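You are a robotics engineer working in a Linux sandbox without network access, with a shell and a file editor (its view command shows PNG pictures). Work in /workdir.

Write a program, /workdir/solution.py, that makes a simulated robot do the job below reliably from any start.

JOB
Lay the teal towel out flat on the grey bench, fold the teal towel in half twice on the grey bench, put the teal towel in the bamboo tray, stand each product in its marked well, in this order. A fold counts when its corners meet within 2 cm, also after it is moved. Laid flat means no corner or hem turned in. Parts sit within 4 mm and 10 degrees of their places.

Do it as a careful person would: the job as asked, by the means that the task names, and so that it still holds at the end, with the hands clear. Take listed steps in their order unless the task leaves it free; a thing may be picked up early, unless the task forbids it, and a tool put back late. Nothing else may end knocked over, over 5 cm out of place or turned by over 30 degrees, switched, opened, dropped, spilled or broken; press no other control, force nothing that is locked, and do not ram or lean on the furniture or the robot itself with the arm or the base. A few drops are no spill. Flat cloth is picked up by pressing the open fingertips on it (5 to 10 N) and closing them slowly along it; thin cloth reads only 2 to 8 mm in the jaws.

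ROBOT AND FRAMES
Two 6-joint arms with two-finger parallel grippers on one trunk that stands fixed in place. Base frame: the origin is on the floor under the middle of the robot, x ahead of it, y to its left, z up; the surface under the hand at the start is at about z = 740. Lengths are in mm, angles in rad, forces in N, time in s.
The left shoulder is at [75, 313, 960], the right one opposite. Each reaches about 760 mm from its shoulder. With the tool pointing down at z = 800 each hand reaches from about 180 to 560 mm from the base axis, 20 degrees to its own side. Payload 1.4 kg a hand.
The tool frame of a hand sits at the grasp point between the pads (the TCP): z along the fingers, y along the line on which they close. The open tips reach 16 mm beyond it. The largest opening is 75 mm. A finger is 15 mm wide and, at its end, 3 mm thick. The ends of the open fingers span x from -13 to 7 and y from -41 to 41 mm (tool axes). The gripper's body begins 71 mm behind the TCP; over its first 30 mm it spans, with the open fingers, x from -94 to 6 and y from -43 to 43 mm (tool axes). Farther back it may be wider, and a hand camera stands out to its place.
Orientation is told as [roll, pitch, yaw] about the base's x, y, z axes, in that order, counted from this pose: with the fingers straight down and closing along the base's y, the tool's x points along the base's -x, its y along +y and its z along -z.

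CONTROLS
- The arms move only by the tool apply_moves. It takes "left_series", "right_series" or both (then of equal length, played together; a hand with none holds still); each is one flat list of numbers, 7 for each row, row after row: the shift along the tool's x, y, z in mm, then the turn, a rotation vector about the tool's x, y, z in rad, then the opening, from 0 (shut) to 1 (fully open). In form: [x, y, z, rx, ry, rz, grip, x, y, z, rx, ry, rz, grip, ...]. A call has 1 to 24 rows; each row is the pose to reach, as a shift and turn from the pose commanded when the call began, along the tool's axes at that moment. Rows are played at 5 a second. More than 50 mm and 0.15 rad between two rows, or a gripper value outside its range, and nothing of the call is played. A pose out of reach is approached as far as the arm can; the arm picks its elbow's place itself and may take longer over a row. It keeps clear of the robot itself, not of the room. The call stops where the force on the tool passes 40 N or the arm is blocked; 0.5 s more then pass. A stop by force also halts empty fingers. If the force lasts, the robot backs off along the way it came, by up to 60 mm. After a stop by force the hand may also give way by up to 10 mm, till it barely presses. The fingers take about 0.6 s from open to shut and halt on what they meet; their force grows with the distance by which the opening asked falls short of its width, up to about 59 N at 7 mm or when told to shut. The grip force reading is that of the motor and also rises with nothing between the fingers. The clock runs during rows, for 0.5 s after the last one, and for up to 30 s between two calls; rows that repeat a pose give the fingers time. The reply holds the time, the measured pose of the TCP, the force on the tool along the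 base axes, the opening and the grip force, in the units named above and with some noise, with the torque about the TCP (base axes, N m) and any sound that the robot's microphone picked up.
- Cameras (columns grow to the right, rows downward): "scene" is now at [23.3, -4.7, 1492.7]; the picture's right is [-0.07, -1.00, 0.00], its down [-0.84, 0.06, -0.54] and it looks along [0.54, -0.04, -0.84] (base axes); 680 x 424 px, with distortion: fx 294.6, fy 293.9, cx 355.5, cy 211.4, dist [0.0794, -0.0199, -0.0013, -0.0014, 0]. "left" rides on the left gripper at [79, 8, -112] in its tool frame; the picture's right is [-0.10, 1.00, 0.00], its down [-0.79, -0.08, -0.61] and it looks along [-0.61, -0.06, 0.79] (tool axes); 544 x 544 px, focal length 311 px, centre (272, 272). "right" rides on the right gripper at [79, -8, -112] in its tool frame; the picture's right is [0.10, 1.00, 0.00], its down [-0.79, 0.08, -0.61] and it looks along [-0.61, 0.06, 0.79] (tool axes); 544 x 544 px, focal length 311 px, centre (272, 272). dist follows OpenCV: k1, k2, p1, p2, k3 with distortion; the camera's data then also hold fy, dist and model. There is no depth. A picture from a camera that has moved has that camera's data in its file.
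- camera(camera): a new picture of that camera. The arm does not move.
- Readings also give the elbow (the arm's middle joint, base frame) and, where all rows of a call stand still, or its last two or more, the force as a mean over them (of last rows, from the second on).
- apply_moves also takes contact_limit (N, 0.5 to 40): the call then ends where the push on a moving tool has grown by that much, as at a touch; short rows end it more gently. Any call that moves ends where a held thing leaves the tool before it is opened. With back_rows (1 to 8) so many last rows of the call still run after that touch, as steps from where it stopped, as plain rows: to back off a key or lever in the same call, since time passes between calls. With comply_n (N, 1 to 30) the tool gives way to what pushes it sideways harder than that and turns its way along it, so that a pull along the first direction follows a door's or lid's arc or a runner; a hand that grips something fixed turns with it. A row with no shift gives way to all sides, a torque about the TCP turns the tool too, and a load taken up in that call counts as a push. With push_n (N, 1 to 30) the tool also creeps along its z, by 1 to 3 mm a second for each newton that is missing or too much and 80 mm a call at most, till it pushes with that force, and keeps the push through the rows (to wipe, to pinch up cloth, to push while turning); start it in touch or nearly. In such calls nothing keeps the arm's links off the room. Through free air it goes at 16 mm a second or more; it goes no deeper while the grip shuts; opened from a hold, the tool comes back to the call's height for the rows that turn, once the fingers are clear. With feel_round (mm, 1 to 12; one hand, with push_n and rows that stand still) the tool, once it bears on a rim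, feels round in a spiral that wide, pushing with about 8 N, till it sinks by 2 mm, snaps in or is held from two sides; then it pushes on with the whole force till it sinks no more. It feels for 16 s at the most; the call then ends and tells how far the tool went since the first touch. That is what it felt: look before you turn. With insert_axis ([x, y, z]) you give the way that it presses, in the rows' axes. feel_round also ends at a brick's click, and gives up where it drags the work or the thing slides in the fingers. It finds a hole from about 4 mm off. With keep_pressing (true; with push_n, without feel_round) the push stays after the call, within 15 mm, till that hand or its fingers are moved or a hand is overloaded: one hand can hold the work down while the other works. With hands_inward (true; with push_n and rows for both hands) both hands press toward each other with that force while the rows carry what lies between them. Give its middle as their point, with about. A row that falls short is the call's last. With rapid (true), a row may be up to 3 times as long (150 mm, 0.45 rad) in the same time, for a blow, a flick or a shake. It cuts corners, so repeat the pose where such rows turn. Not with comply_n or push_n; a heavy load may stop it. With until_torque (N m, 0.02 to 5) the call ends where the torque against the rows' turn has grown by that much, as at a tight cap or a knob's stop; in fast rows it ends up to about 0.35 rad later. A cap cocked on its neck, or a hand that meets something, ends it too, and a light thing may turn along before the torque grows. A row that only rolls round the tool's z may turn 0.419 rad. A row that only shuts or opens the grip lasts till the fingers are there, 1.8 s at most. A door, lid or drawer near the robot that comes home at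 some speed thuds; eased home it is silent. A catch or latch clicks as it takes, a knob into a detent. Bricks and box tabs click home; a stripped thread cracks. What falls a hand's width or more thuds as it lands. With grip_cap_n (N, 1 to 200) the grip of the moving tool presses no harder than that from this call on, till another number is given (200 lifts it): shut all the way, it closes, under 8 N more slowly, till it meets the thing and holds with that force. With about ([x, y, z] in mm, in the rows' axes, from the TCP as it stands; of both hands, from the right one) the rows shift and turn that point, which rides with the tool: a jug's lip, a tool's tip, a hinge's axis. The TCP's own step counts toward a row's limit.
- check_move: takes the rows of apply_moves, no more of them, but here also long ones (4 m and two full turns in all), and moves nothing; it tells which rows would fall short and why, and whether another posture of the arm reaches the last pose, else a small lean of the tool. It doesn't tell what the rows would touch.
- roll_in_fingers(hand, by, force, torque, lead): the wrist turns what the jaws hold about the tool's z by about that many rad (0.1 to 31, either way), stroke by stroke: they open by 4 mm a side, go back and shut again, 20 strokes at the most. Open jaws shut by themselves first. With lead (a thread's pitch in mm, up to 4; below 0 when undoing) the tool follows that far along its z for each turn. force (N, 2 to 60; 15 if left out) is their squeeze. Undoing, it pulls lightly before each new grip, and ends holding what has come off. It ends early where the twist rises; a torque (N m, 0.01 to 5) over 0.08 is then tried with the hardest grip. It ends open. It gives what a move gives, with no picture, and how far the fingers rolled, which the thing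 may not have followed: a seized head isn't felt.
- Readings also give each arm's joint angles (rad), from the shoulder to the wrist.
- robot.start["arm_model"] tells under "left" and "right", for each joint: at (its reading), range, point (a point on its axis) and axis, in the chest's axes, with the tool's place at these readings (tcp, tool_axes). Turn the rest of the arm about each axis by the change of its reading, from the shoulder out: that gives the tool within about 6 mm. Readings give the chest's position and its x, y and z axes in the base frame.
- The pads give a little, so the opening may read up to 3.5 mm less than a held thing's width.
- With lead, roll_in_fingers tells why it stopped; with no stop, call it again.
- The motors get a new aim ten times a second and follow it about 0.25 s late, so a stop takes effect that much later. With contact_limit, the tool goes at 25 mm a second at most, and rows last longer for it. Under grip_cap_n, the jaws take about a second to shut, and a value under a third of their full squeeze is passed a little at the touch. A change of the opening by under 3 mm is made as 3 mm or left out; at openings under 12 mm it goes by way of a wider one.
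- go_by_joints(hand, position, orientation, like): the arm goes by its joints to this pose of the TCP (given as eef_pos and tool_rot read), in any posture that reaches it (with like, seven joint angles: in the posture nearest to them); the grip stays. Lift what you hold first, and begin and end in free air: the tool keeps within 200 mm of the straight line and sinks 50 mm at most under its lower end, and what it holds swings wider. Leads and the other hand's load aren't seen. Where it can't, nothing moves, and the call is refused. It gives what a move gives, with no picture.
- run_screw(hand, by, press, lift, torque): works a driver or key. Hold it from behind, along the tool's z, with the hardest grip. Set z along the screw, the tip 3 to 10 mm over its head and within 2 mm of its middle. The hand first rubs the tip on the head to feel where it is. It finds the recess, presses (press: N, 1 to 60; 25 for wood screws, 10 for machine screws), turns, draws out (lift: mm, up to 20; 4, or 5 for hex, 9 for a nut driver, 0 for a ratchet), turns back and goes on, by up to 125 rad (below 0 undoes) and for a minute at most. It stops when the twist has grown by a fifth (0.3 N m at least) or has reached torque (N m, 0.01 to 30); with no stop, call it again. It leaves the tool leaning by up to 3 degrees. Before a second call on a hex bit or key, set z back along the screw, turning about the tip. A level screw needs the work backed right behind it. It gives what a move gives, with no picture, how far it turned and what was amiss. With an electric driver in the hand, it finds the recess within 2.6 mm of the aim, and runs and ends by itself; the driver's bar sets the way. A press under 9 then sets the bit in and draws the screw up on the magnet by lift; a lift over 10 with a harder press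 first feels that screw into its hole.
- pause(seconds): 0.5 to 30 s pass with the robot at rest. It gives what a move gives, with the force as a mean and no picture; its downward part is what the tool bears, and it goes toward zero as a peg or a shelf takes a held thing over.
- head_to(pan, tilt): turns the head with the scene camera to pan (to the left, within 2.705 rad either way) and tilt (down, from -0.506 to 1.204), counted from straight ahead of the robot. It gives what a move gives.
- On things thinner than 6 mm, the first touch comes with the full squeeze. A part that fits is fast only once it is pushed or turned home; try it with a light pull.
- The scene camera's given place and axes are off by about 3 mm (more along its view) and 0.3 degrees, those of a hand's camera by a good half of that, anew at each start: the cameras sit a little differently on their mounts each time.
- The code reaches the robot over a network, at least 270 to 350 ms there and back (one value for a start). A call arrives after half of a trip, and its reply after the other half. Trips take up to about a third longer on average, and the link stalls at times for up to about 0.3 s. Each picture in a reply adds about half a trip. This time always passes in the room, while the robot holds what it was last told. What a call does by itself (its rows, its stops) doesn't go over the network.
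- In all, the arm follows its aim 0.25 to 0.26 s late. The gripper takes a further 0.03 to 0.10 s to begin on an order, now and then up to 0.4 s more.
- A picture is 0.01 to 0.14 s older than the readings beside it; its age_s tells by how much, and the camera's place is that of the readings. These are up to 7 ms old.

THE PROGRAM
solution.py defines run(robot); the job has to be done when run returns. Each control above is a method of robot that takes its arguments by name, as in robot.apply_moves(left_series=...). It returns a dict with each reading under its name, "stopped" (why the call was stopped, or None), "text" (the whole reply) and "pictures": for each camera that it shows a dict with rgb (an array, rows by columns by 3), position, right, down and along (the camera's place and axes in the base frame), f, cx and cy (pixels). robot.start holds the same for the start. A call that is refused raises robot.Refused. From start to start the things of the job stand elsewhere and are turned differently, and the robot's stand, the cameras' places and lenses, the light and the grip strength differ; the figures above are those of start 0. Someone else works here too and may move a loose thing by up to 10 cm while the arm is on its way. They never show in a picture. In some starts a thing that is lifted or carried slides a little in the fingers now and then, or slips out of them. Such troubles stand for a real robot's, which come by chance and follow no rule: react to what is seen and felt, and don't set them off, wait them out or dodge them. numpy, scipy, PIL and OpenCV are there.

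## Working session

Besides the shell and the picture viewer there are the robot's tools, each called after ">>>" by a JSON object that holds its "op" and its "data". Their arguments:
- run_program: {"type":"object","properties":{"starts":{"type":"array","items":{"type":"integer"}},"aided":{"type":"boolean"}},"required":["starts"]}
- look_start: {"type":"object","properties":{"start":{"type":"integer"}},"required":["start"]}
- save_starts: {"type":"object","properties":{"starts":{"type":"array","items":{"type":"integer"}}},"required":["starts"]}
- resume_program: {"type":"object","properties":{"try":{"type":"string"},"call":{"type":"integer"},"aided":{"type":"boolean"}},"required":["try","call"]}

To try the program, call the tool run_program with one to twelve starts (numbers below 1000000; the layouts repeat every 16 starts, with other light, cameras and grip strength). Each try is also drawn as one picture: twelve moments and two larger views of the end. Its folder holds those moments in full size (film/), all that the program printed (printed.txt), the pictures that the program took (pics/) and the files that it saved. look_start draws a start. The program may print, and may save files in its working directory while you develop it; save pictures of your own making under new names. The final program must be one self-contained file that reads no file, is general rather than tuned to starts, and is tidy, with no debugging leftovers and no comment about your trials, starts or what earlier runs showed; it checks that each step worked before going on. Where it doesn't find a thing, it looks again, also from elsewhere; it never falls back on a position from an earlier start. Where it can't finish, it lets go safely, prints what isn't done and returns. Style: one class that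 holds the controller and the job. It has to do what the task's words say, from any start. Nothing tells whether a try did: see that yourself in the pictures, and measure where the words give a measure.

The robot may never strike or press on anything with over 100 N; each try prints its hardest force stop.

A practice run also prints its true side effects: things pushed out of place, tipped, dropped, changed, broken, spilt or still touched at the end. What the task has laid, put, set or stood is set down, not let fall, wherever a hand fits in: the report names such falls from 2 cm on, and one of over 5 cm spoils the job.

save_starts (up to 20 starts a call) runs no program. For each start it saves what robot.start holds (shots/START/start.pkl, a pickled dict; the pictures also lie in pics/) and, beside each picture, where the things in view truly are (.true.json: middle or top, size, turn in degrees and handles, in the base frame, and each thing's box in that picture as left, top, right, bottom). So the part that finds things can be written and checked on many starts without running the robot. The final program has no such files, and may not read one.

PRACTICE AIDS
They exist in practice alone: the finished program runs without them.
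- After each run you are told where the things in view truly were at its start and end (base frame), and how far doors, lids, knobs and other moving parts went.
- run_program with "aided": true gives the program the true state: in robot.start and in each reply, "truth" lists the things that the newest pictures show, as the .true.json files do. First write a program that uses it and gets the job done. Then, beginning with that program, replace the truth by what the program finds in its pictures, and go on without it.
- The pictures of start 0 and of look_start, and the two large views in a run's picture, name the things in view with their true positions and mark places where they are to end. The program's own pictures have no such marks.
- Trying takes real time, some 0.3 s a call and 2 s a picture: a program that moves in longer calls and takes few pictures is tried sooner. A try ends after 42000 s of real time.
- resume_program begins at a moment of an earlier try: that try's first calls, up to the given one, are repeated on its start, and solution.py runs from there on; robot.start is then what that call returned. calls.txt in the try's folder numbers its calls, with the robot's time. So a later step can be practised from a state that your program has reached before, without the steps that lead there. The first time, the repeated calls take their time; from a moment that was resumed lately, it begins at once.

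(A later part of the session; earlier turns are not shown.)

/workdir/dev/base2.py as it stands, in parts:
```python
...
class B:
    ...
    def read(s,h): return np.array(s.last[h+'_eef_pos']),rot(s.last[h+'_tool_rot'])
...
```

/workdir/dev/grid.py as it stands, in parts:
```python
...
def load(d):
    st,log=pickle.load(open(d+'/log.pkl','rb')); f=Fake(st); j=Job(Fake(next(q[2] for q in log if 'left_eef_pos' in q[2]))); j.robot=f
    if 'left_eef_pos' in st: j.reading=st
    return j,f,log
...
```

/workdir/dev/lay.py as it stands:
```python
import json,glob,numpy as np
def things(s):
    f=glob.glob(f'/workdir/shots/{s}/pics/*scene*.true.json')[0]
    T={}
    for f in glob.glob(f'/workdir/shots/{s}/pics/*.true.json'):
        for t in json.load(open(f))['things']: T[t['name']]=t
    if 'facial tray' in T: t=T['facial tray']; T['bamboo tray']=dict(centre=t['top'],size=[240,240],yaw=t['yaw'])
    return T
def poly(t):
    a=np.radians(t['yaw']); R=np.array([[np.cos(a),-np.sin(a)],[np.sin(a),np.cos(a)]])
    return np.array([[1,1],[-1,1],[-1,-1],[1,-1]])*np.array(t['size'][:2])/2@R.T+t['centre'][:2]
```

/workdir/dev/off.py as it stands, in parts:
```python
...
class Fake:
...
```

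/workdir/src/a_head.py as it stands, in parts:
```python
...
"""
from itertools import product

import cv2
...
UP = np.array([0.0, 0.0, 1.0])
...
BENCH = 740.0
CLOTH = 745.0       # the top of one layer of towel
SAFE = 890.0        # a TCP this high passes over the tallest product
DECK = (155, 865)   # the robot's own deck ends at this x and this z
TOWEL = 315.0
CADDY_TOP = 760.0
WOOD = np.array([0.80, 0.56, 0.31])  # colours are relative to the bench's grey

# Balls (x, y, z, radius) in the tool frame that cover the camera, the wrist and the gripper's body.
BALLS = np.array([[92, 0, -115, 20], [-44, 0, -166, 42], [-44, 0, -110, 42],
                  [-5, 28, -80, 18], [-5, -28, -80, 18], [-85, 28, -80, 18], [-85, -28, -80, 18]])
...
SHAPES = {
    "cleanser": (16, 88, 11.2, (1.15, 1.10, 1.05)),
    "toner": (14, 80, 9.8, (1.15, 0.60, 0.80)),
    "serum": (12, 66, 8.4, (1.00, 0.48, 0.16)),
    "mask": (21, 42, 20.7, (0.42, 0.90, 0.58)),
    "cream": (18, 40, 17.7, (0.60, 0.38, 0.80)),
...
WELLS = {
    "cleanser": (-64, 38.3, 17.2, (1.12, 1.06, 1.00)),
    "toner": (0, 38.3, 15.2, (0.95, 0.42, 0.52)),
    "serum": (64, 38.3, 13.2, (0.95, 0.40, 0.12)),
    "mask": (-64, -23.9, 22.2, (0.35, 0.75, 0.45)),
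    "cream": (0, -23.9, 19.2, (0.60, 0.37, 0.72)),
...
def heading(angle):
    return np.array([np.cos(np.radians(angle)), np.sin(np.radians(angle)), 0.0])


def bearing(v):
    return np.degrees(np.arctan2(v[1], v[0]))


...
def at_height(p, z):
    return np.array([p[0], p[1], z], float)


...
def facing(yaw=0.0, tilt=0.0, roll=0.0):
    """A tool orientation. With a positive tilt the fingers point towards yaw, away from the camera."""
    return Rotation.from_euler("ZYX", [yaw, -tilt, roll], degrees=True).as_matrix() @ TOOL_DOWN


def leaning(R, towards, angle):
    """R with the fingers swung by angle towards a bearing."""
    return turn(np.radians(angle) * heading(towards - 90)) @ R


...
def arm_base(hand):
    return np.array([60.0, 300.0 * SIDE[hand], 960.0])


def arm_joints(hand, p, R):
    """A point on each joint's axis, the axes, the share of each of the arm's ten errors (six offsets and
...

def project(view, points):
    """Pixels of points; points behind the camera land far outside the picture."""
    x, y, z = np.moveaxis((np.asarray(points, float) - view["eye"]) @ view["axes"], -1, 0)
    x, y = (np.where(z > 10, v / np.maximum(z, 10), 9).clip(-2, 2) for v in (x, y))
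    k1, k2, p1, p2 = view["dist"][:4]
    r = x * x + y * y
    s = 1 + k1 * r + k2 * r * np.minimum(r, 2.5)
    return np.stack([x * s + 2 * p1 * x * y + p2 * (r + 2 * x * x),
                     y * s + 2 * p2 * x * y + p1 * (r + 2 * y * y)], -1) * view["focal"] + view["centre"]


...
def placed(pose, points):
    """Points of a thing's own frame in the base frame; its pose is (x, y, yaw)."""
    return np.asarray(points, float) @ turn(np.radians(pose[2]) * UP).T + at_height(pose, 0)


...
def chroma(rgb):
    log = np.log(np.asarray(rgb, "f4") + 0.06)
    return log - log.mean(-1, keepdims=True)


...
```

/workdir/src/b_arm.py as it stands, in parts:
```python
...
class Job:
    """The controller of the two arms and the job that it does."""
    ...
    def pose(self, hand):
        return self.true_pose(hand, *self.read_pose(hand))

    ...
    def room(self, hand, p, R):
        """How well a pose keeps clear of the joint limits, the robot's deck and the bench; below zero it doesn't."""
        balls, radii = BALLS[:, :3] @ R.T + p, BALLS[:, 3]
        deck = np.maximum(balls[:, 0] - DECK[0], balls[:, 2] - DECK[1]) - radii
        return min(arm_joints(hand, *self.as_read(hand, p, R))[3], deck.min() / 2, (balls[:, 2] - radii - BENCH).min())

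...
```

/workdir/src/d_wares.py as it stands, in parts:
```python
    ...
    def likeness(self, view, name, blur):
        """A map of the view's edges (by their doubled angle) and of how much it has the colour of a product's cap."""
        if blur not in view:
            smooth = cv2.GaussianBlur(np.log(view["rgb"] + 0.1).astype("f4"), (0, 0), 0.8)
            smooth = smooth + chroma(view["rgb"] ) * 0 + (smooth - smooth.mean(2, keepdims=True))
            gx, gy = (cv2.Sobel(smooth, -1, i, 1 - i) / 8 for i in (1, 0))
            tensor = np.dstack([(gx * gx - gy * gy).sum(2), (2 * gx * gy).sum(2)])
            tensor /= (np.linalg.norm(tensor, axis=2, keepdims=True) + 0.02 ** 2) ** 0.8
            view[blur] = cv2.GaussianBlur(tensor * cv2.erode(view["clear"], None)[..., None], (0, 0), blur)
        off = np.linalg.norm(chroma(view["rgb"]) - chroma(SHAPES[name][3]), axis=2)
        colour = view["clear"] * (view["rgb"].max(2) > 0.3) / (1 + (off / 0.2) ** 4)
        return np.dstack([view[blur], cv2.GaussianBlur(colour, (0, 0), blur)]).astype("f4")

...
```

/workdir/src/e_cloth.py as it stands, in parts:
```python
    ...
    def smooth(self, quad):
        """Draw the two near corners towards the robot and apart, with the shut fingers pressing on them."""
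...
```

```bash
cd /workdir && python3 - <<'E'
p='src/a_head.py'; s=open(p).read()
s=s.replace("SAFE = 890.0        # a TCP this high passes over the tallest product","SAFE = 912.0        # from this height a hand and what it holds pass over the tallest product")
s=s.replace("CADDY_TOP = 760.0\n","CADDY_TOP = 760.0\nWELL_FLOOR = 747.0\n")
s=s.replace("from itertools import product\n","from functools import cache\nfrom itertools import product\n")
s=s.replace('''def project(view''','''def hand_balls(opening):
    """Balls (x, y, z, radius) in the tool frame that cover the hand closely; the fingers' ends come first."""
    fingers = [(x, side * (opening / 2 + y), z, 2) for z, thick, back in
               ((15, 2, -7), (0, 6, -22), (-16, 11, -40), (-32, 17, -59), (-50, 25, -80), (-70, 25, -80))
               for side in (-1, 1) for x in (5, back / 2, back) for y in (1, thick)]
    body = [(x, y, z, 12) for x in (-6, -44, -82) for y in (-31, -10, 10, 31) for z in (-83, -105)]
    return np.r_[fingers, body, [(x, 0, -108, 12) for x in (15, 35, 55)], BALLS[:3]]


def project(view''')
open(p,'w').write(s)
p='src/d_wares.py'; s=open(p).read()
s=s.replace("smooth = smooth + chroma(view[\"rgb\"] ) * 0 + (smooth - smooth.mean(2, keepdims=True))","smooth += smooth - smooth.mean(2, keepdims=True)  # steps in colour count double")
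open(p,'w').write(s)
E
cat > src/f_wares.py <<'E'

    # -------------------------------------------------------------- planning for the products

    def seat(self, name):
        """The pose of a product that stands in its well."""
        return np.r_[placed(self.things["caddy"], (*WELLS[name][:2], WELL_FLOOR + SHAPES[name][1] / 2)), UP]

    def seated(self, name):
        off = self.products[name] - self.seat(name)
        return np.hypot(*off[:2]) < 7 and off[2] < 8 and np.linalg.norm(off[3:]) < 0.15

    def grasp(self, name, pose, spin, tilt):
        """The hand's pose on a product, tilted against the product's axis and spun about it."""
        radius, height = SHAPES[name][:2]
        lean = np.degrees(np.arccos(pose[5]))
        towards = bearing(pose[3:] if lean else pose[:3] - arm_base("left"))
        R = leaning(facing(towards + spin, tilt), towards, -lean)
        p = pose[:3] + (max(32, height - 30) - height / 2) * pose[3:]
        floor = pose[2] - height / 2 * abs(pose[5]) - radius * np.hypot(*pose[3:5])
        lowest = p[2] + (hand_balls(2 * radius + 18)[:12, :3] @ R[2]).min()
        return p + max(0, floor + 4 - lowest) * UP, R

    def clearances(self, name, pose, tilts, others):
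        """For each tilt and spin of the hand on a product: how clear it is of each of the other (name, pose) and,
        last, of the furniture and the arm's own limits. Beyond 15 mm the plainer grasp is the better one."""
        table = np.full((len(tilts), len(SPINS), len(others) + 1), -99.0)
        balls = hand_balls(2 * SHAPES[name][0] + 18)
        caddy = self.things["caddy"]
        for (i, tilt), (k, spin) in product(enumerate(tilts), enumerate(SPINS)):
            p, R = self.grasp(name, pose, spin, tilt)
            if arm_joints("left", p, R)[3] < -8 or abs(R[2, 1]) > np.hypot(*pose[3:5]) * pose[5] + 0.05:
                continue
            points = balls[:, :3] @ R.T + p
            outside = abs(placed((0, 0, -caddy[2]), points - at_height(caddy, BENCH))) - (100, 65, CADDY_TOP - BENCH)
            distances = []
            for other, other_pose in others:
                along = (points - other_pose[:3]) @ other_pose[3:]
                across = np.linalg.norm(points - other_pose[:3] - along[:, None] * other_pose[3:], axis=1)
                distances.append(np.hypot((abs(along) - SHAPES[other][1] / 2).clip(0),
                                          (across - SHAPES[other][0]).clip(0)) + 99 * (other == name))
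            distances.append(np.minimum(np.linalg.norm(outside.clip(0), axis=1), points[:, 2] - BENCH - 8)
                             + 15 * (np.arange(len(balls)) < 24))  # the fingers' ends have to get close
            clear = (np.array(distances) - balls[:, 3]).min(1)
            table[i, k] = np.minimum(clear, min(15, 1.5 * self.room("left", p, R))) - (1 - R[0, 0] ** 2) - abs(tilt) / 30
        return table

    def plan(self, names):
        """The next of these products to take, in the order that keeps the hand clearest to the end: that clearance,
        the product, and the grasp's spin and tilt."""
        others = [(name, pose) for name in SHAPES for pose in (self.products[name], self.seat(name))]
        tables = {name: [self.clearances(name, pose, TILTS, others) for pose in (self.products[name], self.seat(name))]
                  for name in names}

        @cache
        def best(waiting):
            there = [*((name in names and name not in waiting) == bool(i % 2) for i, (name, _) in enumerate(others)), True]
            options = []
            for name in waiting:
                pick, place = (table[..., there].min(2) for table in tables[name])
                clear = np.minimum(pick.max(1), place.max(1))
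                rest = best(waiting - {name})[0] if len(waiting) > 1 else 0
                options.append((np.exp(-clear.max() / 4) + rest, clear.max(), name,
                                SPINS[pick[clear.argmax()].argmax()], TILTS[clear.argmax()]))
            return min(options)

        return best(frozenset(names))[1:]
E
sed -i 's/^# Each product.s radius and height/SPINS = range(-180, 180, 20)  # the grasps that are considered for a product\nTILTS = (0, 10, 20, 30, 35, 40, 45, 50, 55, 60)\n\n&/' src/a_head.py
cat > dev/pplan.py <<'E'
exec(open('/workdir/dev/off.py').read()); exec(open('/workdir/dev/lay.py').read())
for s in range(16):
    st=pickle.load(open(f'/workdir/shots/{s}/start.pkl','rb')); j=Job(Fake(st)); T=things(s); c=T['facial caddy']; j.things['caddy']=np.array([*c['centre'][:2],c['yaw']])
    j.errors['left'][:]=np.r_[0,.04,-.04,.06,np.zeros(6)]*(1 if s%2 else -1)*float(sys.argv[1])
    for n in SHAPES:
        t=next(t for k,t in T.items() if 'small '+n in k); a=np.radians(t['tilt']); j.products[n]=np.r_[t['centre'],np.sin(a)*heading(92)+np.cos(a)*UP]
    todo=list(SHAPES); o=[]; t0=time.time()
    while todo:
        c,n,spin,tilt=j.plan(todo); todo.remove(n); j.products[n]=j.seat(n); o.append(f"{n[:4]} R{np.hypot(*(j.seat(n)[:2]-arm_base('left')[:2])):.0f} t{tilt} s{spin} c{c:.0f}")
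    print(s,' | '.join(o),round(time.time()-t0))
E
python3 dev/pplan.py 0
```

```text
0 crea R621 t40 s0 c13 | mask R581 t35 s20 c13 | eye  R666 t50 s0 c4 | clea R532 t20 s0 c14 | seru R624 t45 s0 c13 | tone R577 t35 s20 c13 5
1 mask R627 t45 s20 c13 | crea R600 t45 s0 c13 | clea R572 t30 s0 c14 | eye  R579 t30 s0 c14 | seru R520 t20 s0 c14 | tone R543 t35 s20 c13 6
2 mask R637 t45 s20 c13 | crea R635 t50 s0 c5 | eye  R640 t45 s20 c13 | seru R578 t30 s-80 c13 | tone R573 t30 s80 c13 | clea R575 t50 s0 c13 5
3 mask R614 t40 s20 c13 | clea R668 t55 s0 c12 | crea R585 t40 s0 c13 | tone R642 t50 s20 c12 | seru R621 t50 s0 c13 | eye  R561 t30 s0 c14 5
4 mask R663 t45 s20 c1 | clea R664 t55 s0 c12 | crea R599 t35 s0 c13 | seru R537 t20 s0 c14 | tone R600 t40 s20 c13 | eye  R535 t20 s20 c14 5
5 clea R672 t55 s0 c12 | mask R694 t50 s20 c-7 | seru R552 t30 s0 c14 | crea R636 t45 s0 c13 | tone R611 t40 s20 c13 | eye  R578 t35 s20 c13 5
6 mask R682 t50 s20 c-0 | clea R671 t55 s0 c10 | eye  R557 t30 s0 c14 | crea R619 t40 s0 c13 | tone R608 t40 s20 c13 | seru R545 t30 s0 c14 5
7 mask R639 t45 s40 c13 | clea R688 t60 s0 c7 | crea R601 t45 s0 c13 | tone R653 t55 s20 c11 | seru R622 t45 s0 c13 | eye  R567 t30 s20 c14 5
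8 mask R668 t50 s20 c3 | crea R606 t40 s0 c13 | clea R684 t55 s0 c7 | seru R564 t30 s0 c14 | tone R624 t45 s20 c13 | eye  R544 t30 s0 c14 5
9 eye  R677 t50 s20 c0 | seru R665 t50 s-20 c4 | crea R615 t40 s0 c13 | mask R553 t30 s20 c14 | clea R539 t30 s0 c14 | tone R602 t35 s20 c13 5
10 seru R695 t55 s0 c-2 | eye  R644 t50 s20 c12 | tone R663 t55 s40 c12 | crea R609 t40 s0 c13 | mask R579 t35 s20 c13 | clea R635 t50 s0 c13 5
11 eye  R665 t50 s20 c2 | seru R644 t55 s0 c-2 | crea R606 t40 s0 c13 | mask R549 t30 s20 c14 | clea R523 t20 s60 c14 | tone R583 t35 s20 c13 5
12 crea R611 t40 s0 c13 | mask R667 t50 s20 c3 | clea R641 t60 s0 c12 | seru R525 t20 s0 c14 | tone R582 t35 s20 c13 | eye  R557 t30 s20 c14 5
13 eye  R652 t50 s-20 c12 | crea R632 t45 s-100 c13 | mask R619 t50 s0 c12 | seru R594 t40 s-80 c13 | tone R572 t30 s80 c13 | clea R557 t55 s0 c12 5
14 seru R562 t30 s-100 c13 | mask R641 t45 s20 c13 | crea R629 t40 s0 c6 | eye  R624 t40 s0 c13 | tone R568 t30 s-100 c13 | clea R581 t55 s0 c12 5
15 crea R656 t50 s0 c12 | mask R652 t50 s20 c6 | eye  R666 t50 s0 c9 | seru R605 t50 s-20 c13 | tone R594 t35 s80 c13 | clea R590 t45 s0 c13 5
```

```bash
cd /workdir; wc -l src/*.py dev/*.py; cat src/a_head.py
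```

```text
   245 src/a_head.py
   161 src/b_arm.py
   260 src/c_see.py
    79 src/d_towel.py
    67 src/d_wares.py
   314 src/e_cloth.py
    66 src/f_wares.py
    78 dev/base.py
   125 dev/base2.py
    15 dev/build.py
    65 dev/caddy.py
     9 dev/clear.py
    49 dev/dbg.py
    21 dev/e1.py
    16 dev/e2.py
    10 dev/e3.py
    11 dev/e4.py
    17 dev/e5.py
    15 dev/e6.py
    16 dev/e7.py
    13 dev/ends.py
    20 dev/geo.py
    27 dev/grid.py
    11 dev/hands.py
    29 dev/kin.py
    11 dev/lay.py
    19 dev/mont.py
    24 dev/off.py
    17 dev/pfind.py
    10 dev/pplan.py
    14 dev/rolls.py
    16 dev/seq.py
    16 dev/tabs.py
    12 dev/top.py
    10 dev/wlog.py
    26 dev/x1.py
    32 dev/x10.py
    23 dev/x11.py
    29 dev/x12.py
     7 dev/x13.py
    22 dev/x2.py
    12 dev/x3.py
    14 dev/x4.py
    27 dev/x5.py
    15 dev/x6.py
    10 dev/x7.py
    23 dev/x8.py
    14 dev/x9.py
    13 dev/zoom.py
  2155 total
"""Lay the towel flat, fold it twice, put it in the tray and stand the products in the caddy.

Lengths are in mm and angles in degrees, unless a name or comment says otherwise. A pose is a pair
(position, rotation matrix) in the base frame. The job thinks in true poses: the arms' joint offsets
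are measured with the cameras first, and every command and reading is corrected for them.
"""
from functools import cache
from itertools import product

import cv2
import numpy as np
from scipy.ndimage import gaussian_filter1d, minimum_filter1d
from scipy.spatial.transform import Rotation

HANDS = ("left", "right")
SIDE = {"left": 1, "right": -1}
UP = np.array([0.0, 0.0, 1.0])
TOOL_DOWN = np.diag([-1.0, 1.0, -1.0])
TIP = 16.0          # the fingertips reach this far beyond the TCP
OPEN = 75.0
BENCH = 740.0
CLOTH = 745.0       # the top of one layer of towel
SAFE = 912.0        # from this height a hand and what it holds pass over the tallest product
DECK = (155, 865)   # the robot's own deck ends at this x and this z
TOWEL = 315.0
CADDY_TOP = 760.0
WELL_FLOOR = 747.0
WOOD = np.array([0.80, 0.56, 0.31])  # colours are relative to the bench's grey

# Balls (x, y, z, radius) in the tool frame that cover the camera, the wrist and the gripper's body.
BALLS = np.array([[92, 0, -115, 20], [-44, 0, -166, 42], [-44, 0, -110, 42],
                  [-5, 28, -80, 18], [-5, -28, -80, 18], [-85, 28, -80, 18], [-85, -28, -80, 18]])

# By the number of layers: where a corner is pinched (along and across), the opening, the fingers' roll, how much
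# that grows as they close, and their least tilt.
PINCHES = {1: (19, 16, 42, 5, 0, 0), 2: (13, 17, 54, 8, 14, 35), 4: (18, 76, 66, 14, 22, 0)}
# By the number of layers and the hand: how far short of the near corner the hand lets go, and how far inwards.
# The first fold is laid a little askew, as the outer layer loses that much on its longer way round the second.
FOLDS = {1: {"right": (32, 10), "left": (31, -11)}, 2: {"right": (28, -6), "left": (28, -3)}}

SPINS = range(-180, 180, 20)  # the grasps that are considered for a product
TILTS = (0, 10, 20, 30, 35, 40, 45, 50, 55, 60)

# Each product's radius and height, the radius of its cap and the cap's colour.
SHAPES = {
    "cleanser": (16, 88, 11.2, (1.15, 1.10, 1.05)),
    "toner": (14, 80, 9.8, (1.15, 0.60, 0.80)),
    "serum": (12, 66, 8.4, (1.00, 0.48, 0.16)),
    "mask": (21, 42, 20.7, (0.42, 0.90, 0.58)),
    "cream": (18, 40, 17.7, (0.60, 0.38, 0.80)),
    "eye gel": (9.5, 56, 6.6, (0.33, 0.53, 0.85)),
}

# Each product's well in the caddy's frame (x, y, radius) and the colour of the well's label.
WELLS = {
    "cleanser": (-64, 38.3, 17.2, (1.12, 1.06, 1.00)),
    "toner": (0, 38.3, 15.2, (0.95, 0.42, 0.52)),
    "serum": (64, 38.3, 13.2, (0.95, 0.40, 0.12)),
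    "mask": (-64, -23.9, 22.2, (0.35, 0.75, 0.45)),
    "cream": (0, -23.9, 19.2, (0.60, 0.37, 0.72)),
    "eye gel": (64, -23.9, 10.7, (0.30, 0.45, 0.75)),
}


# ------------------------------------------------------------------ geometry

def heading(angle):
    return np.array([np.cos(np.radians(angle)), np.sin(np.radians(angle)), 0.0])


def bearing(v):
    return np.degrees(np.arctan2(v[1], v[0]))


def unit(v):
    return v / np.maximum(np.linalg.norm(v, axis=-1, keepdims=True), 1e-9)


def at_height(p, z):
    return np.array([p[0], p[1], z], float)


def turn(vector):
    return Rotation.from_rotvec(vector).as_matrix()


def rotvec(R):
    return Rotation.from_matrix(R).as_rotvec()


def wrapped(angle):
    return (angle + 180) % 360 - 180


def facing(yaw=0.0, tilt=0.0, roll=0.0):
    """A tool orientation. With a positive tilt the fingers point towards yaw, away from the camera."""
    return Rotation.from_euler("ZYX", [yaw, -tilt, roll], degrees=True).as_matrix() @ TOOL_DOWN


def leaning(R, towards, angle):
    """R with the fingers swung by angle towards a bearing."""
    return turn(np.radians(angle) * heading(towards - 90)) @ R


def by_tips(p, R):
    """The pose that puts the middle of the fingertips at p."""
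    return np.asarray(p, float) - TIP * R[:, 2], R


def arm_base(hand):
    return np.array([60.0, 300.0 * SIDE[hand], 960.0])


def arm_joints(hand, p, R):
    """A point on each joint's axis, the axes, the share of each of the arm's ten errors (six offsets and
    four gains) in each joint's angle, and the angle that is left to the nearest joint limit."""
    base = arm_base(hand)
    wrist = p - 166.5 * R[:, 2] - 44.3 * R[:, 0]
    out = heading(bearing(wrist - base))
    across = np.cross(UP, out)
    pitch = np.arctan2(R[:, 2] @ out, R[2, 2]) % (2 * np.pi)
    link = out * np.sin(pitch) + UP * np.cos(pitch)
    shoulder, knuckle = base + 20 * out, wrist - 73.8 * link
    span = knuckle - shoulder
    bend = np.arccos(np.clip((span @ span - 264 ** 2 - 252.2 ** 2) / (2 * 264 * 252.2), -1, 1))
    lift = np.arctan2(span @ out, span[2]) - np.arctan2(252.2 * np.sin(bend), 264 + 252.2 * np.cos(bend))
    elbow = shoulder + 264 * (out * np.sin(lift) + UP * np.cos(lift))
    normal = np.cross(across, link)
    roll = np.arctan2(R[:, 0] @ np.cross(R[:, 2], normal), R[:, 0] @ normal)
    spare = min(1.536 - abs(pitch - lift - bend - 0.24), 2.06 - abs(roll), 2.8 - bend,
                (510 - np.linalg.norm(span)) / 150)
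    gains = np.eye(6, 4) * [np.arctan2(out[1], out[0]), lift - 0.6, bend - 1.5, pitch - lift - bend - 0.8]
    return (np.array([base, shoulder, elbow, knuckle, wrist, wrist]),
            np.array([UP, across, across, across, -normal, R[:, 2]]), np.c_[np.eye(6), gains], np.degrees(spare))


def wrist_balls(hand, p, R):
    """Balls (x, y, z, radius) that cover the hand, the wrist and its motors."""
    pivots, axes, _, _ = arm_joints(hand, p, R)
    return np.r_[np.c_[BALLS[:, :3] @ R.T + p, BALLS[:, 3]],
                 [[*(pivots[4] + 72 * axes[4]), 40], [*pivots[3], 45], [*(0.7 * pivots[3] + 0.3 * pivots[2]), 40]]]


def hand_balls(opening):
    """Balls (x, y, z, radius) in the tool frame that cover the hand closely; the fingers' ends come first."""
    fingers = [(x, side * (opening / 2 + y), z, 2) for z, thick, back in
               ((15, 2, -7), (0, 6, -22), (-16, 11, -40), (-32, 17, -59), (-50, 25, -80), (-70, 25, -80))
               for side in (-1, 1) for x in (5, back / 2, back) for y in (1, thick)]
    body = [(x, y, z, 12) for x in (-6, -44, -82) for y in (-31, -10, 10, 31) for z in (-83, -105)]
    return np.r_[fingers, body, [(x, 0, -108, 12) for x in (15, 35, 55)], BALLS[:3]]


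def project(view, points):
    """Pixels of points; points behind the camera land far outside the picture."""
    x, y, z = np.moveaxis((np.asarray(points, float) - view["eye"]) @ view["axes"], -1, 0)
    x, y = (np.where(z > 10, v / np.maximum(z, 10), 9).clip(-2, 2) for v in (x, y))
    k1, k2, p1, p2 = view["dist"][:4]
    r = x * x + y * y
    s = 1 + k1 * r + k2 * r * np.minimum(r, 2.5)
    return np.stack([x * s + 2 * p1 * x * y + p2 * (r + 2 * x * x),
                     y * s + 2 * p2 * x * y + p1 * (r + 2 * y * y)], -1) * view["focal"] + view["centre"]


def locate(view, pixels, z):
    """The points at height z that show at these pixels."""
    aim = (np.asarray(pixels, float) - view["centre"]) / view["focal"]
    ray = aim.copy()
    for _ in range(8):
        points = view["eye"] + 100 * np.concatenate([ray, np.ones_like(ray[..., :1])], -1) @ view["axes"].T
        ray += aim - (project(view, points) - view["centre"]) / view["focal"]
    rays = points - view["eye"]
    return view["eye"] + rays * ((z - view["eye"][2]) / np.minimum(rays[..., 2], -1e-6))[..., None]


def sample(image, pixels, outside=0):
    """Image values at an array of pixels with two leading dimensions."""
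    return cv2.remap(image, pixels.astype("f4"), None, cv2.INTER_LINEAR, borderValue=(outside,) * 3)


def ground(x0, x1, y0, y1, z, step):
    """A level grid of points: its columns run along x and its rows along y."""
    x, y = np.meshgrid(np.arange(x0, x1, step), np.arange(y0, y1, step))
    return np.dstack([x, y, np.full(x.shape, z)]).astype(float)


def placed(pose, points):
    """Points of a thing's own frame in the base frame; its pose is (x, y, yaw)."""
    return np.asarray(points, float) @ turn(np.radians(pose[2]) * UP).T + at_height(pose, 0)


# ------------------------------------------------------------------ edge models
# An edge model is a list of (candidates, normal, contrast, coarse). Of the candidate points the one that lies
# outermost in a picture makes the edge; contrast weighs the colour step that is met going along the normal.

def box_edges(half, profile, contrast, spacing, margin, coarse=True, centre=(0, 0), sides=(0, 90, 180, 270)):
    edges = []
    for angle in sides:
        normal, along = heading(angle), heading(angle + 90)
        reach, length = abs(normal[:2] @ half), abs(along[:2] @ half) - margin
        for t in np.linspace(-length, length, max(3, int(2 * length / spacing))):
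            points = [at_height(centre, z) + (reach + out) * normal + t * along for out, z in profile]
            edges.append(((points * 3)[:3], normal, contrast, coarse))
    return edges


def caddy_edges():
    edges = box_edges((100, 65), [(0, BENCH), (0, CADDY_TOP)], (-0.6, 0, 1), 8, 6)
    for x, y, radius, colour in WELLS.values():
        for normal in map(heading, range(0, 360, 12)):
            edges.append(([(x, y, CADDY_TOP) + radius * normal] * 3, normal, (1, 0.7, 0.3), False))
        edges += box_edges((25.2, 5.8), [(0, CADDY_TOP)], unit(WOOD - colour), 6, 3, False, (x, label_row(y)))
    return edges


def label_row(well_y):
    return 13.8 if well_y > 0 else -54.9


def product_model(name):
    """A product as seen from the side, with x across, y towards the camera and z along its axis from its middle:
    points on its edges, the edges' directions, the end face that each needs in view, and points in its cap."""
    radius, height, cap, _ = SHAPES[name]
    top = height / 2
    edges = [((side * (radius if z < top - 21 else cap), 0, z), UP, 0)
             for side in (-1, 1) for z in np.r_[np.linspace(5 - top, top - 24, 5), top - 13, top - 5]]
    for angle in range(15, 360, 30):
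        edges.append((cap * heading(angle) + top * UP, heading(angle + 90), angle > 180))
    for angle in range(30, 360, 60):
        edges.append(((radius - 0.7) * heading(angle) - top * UP, heading(angle + 90), -(angle > 180)))
    inside = [(x * cap, y * cap, top + z) for x, y, z in ((0, 0.3, -2), (-0.6, 0, -4), (0.6, 0, -4), (0, 1, -8))]
    return *(np.array(column, float) for column in zip(*edges)), np.array(inside)


def chroma(rgb):
    log = np.log(np.asarray(rgb, "f4") + 0.06)
    return log - log.mean(-1, keepdims=True)


EDGES = {name: [np.array(column) for column in zip(*edges)] for name, edges in {
    "bench": box_edges((425, 596), [(0, BENCH)], (-0.3, -0.3, -0.3), 12, 15),
    "tray": box_edges((120, 120), [(0, BENCH), (0, BENCH + 20), (-2, BENCH + 22)], (-0.6, 0, 1), 8, 16),
    "caddy": caddy_edges(),
}.items()}
FURNITURE = list(EDGES)
```

```bash
cd /workdir; cat src/b_arm.py
```

```text
class Unfinished(Exception):
    """A step of the job can't be completed."""


class Job:
    """The controller of the two arms and the job that it does."""

    def __init__(self, robot):
        self.robot = robot
        self.reading = robot.start
        self.errors = {hand: np.zeros(10) for hand in HANDS}  # of the joints' readings, see arm_joints
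        self.mounts = {camera: np.zeros(6) for camera in HANDS + ("scene",)}
        self.sent = {hand: self.read_pose(hand) for hand in HANDS}  # the commanded poses, in the readings' terms
        self.opening = {hand: OPEN for hand in HANDS}
        self.things = {}    # name: (x, y, yaw)
        self.products = {}  # name: (foot, axis), as last seen
        self.lane = 0.0     # y of the middle of the free strip of bench in front of the robot

    # -------------------------------------------------------------- poses

    def read_pose(self, hand):
        angles = self.reading[hand + "_tool_rot"]
        return np.array(self.reading[hand + "_eef_pos"]), Rotation.from_euler("xyz", angles).as_matrix() @ TOOL_DOWN

    def true_pose(self, hand, p, R):
        """Where the tool truly is when it reads as (p, R)."""
        pivots, axes, shares, _ = arm_joints(hand, p, R)
        for pivot, swing in zip(pivots[::-1], turn(axes * (shares @ self.errors[hand])[:, None])[::-1]):
            p, R = pivot + swing @ (p - pivot), swing @ R
        return p, R

    def as_read(self, hand, p, R):
        """How the tool reads when it truly is at (p, R)."""
        read_p, read_R = p, R
        for _ in range(4):
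            true_p, true_R = self.true_pose(hand, read_p, read_R)
            read_p, read_R = read_p + p - true_p, turn(rotvec(R @ true_R.T @ read_R))
        return read_p, read_R

    def pose(self, hand):
        return self.true_pose(hand, *self.read_pose(hand))

    def aim(self, hand, shift=(0, 0, 0)):
        """The commanded pose, shifted."""
        p, R = self.true_pose(hand, *self.sent[hand])
        return p + shift, R

    def tips(self, hand):
        p, R = self.pose(hand)
        return p + TIP * R[:, 2]

    def gap(self, hand):
        return self.reading[hand + "_finger_gap"]

    def room(self, hand, p, R):
        """How well a pose keeps clear of the joint limits, the robot's deck and the bench; below zero it doesn't."""
        balls, radii = BALLS[:, :3] @ R.T + p, BALLS[:, 3]
        deck = np.maximum(balls[:, 0] - DECK[0], balls[:, 2] - DECK[1]) - radii
        return min(arm_joints(hand, *self.as_read(hand, p, R))[3], deck.min() / 2, (balls[:, 2] - radii - BENCH).min())

    def eased(self, hand, tips, R):
        """The pose with the fingertips at tips and, of the orientations near R that have room, the nearest."""
        out = bearing(np.asarray(tips) - arm_base(hand))
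        best = (-np.inf, None)
        for twist, lean in sorted(product((0, 6, -6, 12, -12, 20, -20), (0, 7, -7, 14, -14, 21, 28, 36, 45)),
                                  key=np.linalg.norm):
            pose = by_tips(tips, leaning(turn(np.radians(twist) * UP) @ R, out, lean))
            room = self.room(hand, *pose)
            if room > 3:
                return pose
            best = max(best, (room, pose), key=lambda option: option[0])
        return best[1]

    def station(self, spots):
        """Poses for the hands' (fingertips, orientation): eased, and leaning inwards if the wrists would meet."""
        for lean in range(0, 36, 5):
            middle = np.mean([tips for tips, _ in spots.values()], 0)
            poses = {hand: self.eased(hand, tips, leaning(R, bearing(middle - tips), lean))
                     for hand, (tips, R) in spots.items()}
            if len(poses) == 1:
                break
            a, b = (wrist_balls(hand, *self.as_read(hand, *pose)) for hand, pose in poses.items())
            if (np.linalg.norm(a[:, None, :3] - b[:, :3], axis=2) - a[:, 3:] - b[:, 3]).min() > 35:
                break
        return poses

    # -------------------------------------------------------------- moving

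    def play(self, rows, **options):
        """Play each hand's rows of (position, rotation, opening in mm). Tells whether they all ran."""
        for first in range(0, len(next(iter(rows.values()))), 24):
            series = {}
            for hand, own in rows.items():
                origin, frame = self.sent[hand]
                numbers = series[hand + "_series"] = []
                for p, R, self.opening[hand] in own[first:first + 24]:
                    p, R = self.sent[hand] = self.as_read(hand, p, R)
                    numbers += np.r_[(p - origin) @ frame, rotvec(frame.T @ R), self.opening[hand] / OPEN].tolist()
            self.reading = self.robot.apply_moves(**series, **options)
            ran = not self.reading["stopped"] and "out of reach" not in self.reading["text"]
            if not ran or "push_n" in options:
                self.sent.update({hand: self.read_pose(hand) for hand in rows})
            if not ran:
                return False
        return True

    def move(self, paths, step=40, opening=None, rest=1, **options):
        """Move the hands together, each through its list of poses, in rows of at most step mm."""
        rows = {hand: [self.aim(hand)] for hand in paths}
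        for poses in zip(*paths.values()):
            legs = {hand: (*rows[hand][-1], p - rows[hand][-1][0], rotvec(R @ rows[hand][-1][1].T))
                    for hand, (p, R) in zip(paths, poses)}
            count = 1 + int(max(max(np.linalg.norm(shift) / step, np.linalg.norm(swing) / 0.13)
                                for _, _, shift, swing in legs.values()))
            for hand, (p, R, shift, swing) in legs.items():
                rows[hand] += [(p + shift * i / count, turn(swing * i / count) @ R) for i in range(1, count + 1)]
        return self.play({hand: [(*pose, self.opening[hand] if opening is None else opening)
                                 for pose in own[1:] + own[-1:] * rest] for hand, own in rows.items()}, **options)

    def shift(self, hands, by, **options):
        return self.move({hand: [self.aim(hand, by)] for hand in hands}, **options)

    def carry(self, stations, **options):
        """Move through stations, each the (fingertips, orientation) of every hand that moves."""
        poses = [self.station(spots) for spots in stations]
        return self.move({hand: [pose[hand] for pose in poses] for hand in poses[0]}, **options)

    def travel(self, poses, **options):
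        """Take the hands to these poses by a way that passes over everything on the bench. Where the arms are
        stopped, they back away from the robot and from each other and try again."""
        for _ in range(3):
            stations = [{} for _ in range(6)]
            for hand, (p, R) in poses.items():
                start, start_R = self.aim(hand)
                start, end = start + TIP * start_R[:, 2], p + TIP * R[:, 2]
                for station, share in zip(stations, np.linspace(0, 1, 5)):
                    tips = start + share * (end - start)
                    station[hand] = (at_height(tips, max(tips[2], SAFE - TIP)),
                                     turn(share * rotvec(R @ start_R.T)) @ start_R)
                stations[-1][hand] = end, R
            if self.carry(stations, **options) or all(np.linalg.norm(self.pose(hand)[0] - p) < 20
                                                      for hand, (p, _) in poses.items()):
                return True
            for hand in poses:
                ahead = np.clip(340 - self.pose(hand)[0][0], -30, 45)
                self.shift([hand], (ahead, 15 * SIDE[hand], 25), step=15)
        return False

    def easy(self, hand, p):
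        """A comfortable pose at p."""
        out = p - arm_base(hand)
        return np.asarray(p, float), facing(bearing(out), np.clip((np.hypot(*out[:2]) - 380) / 5, 0, 60))

    def park(self, hands=HANDS):
        """Move the hands out of the scene camera's view of the bench."""
        places = {hand: np.array([260, 470 * SIDE[hand], 960]) for hand in hands}
        poses = {hand: (p, facing()) for hand, p in places.items() if np.linalg.norm(self.pose(hand)[0] - p) > 20}
        if poses:
            self.travel(poses, step=46)
```

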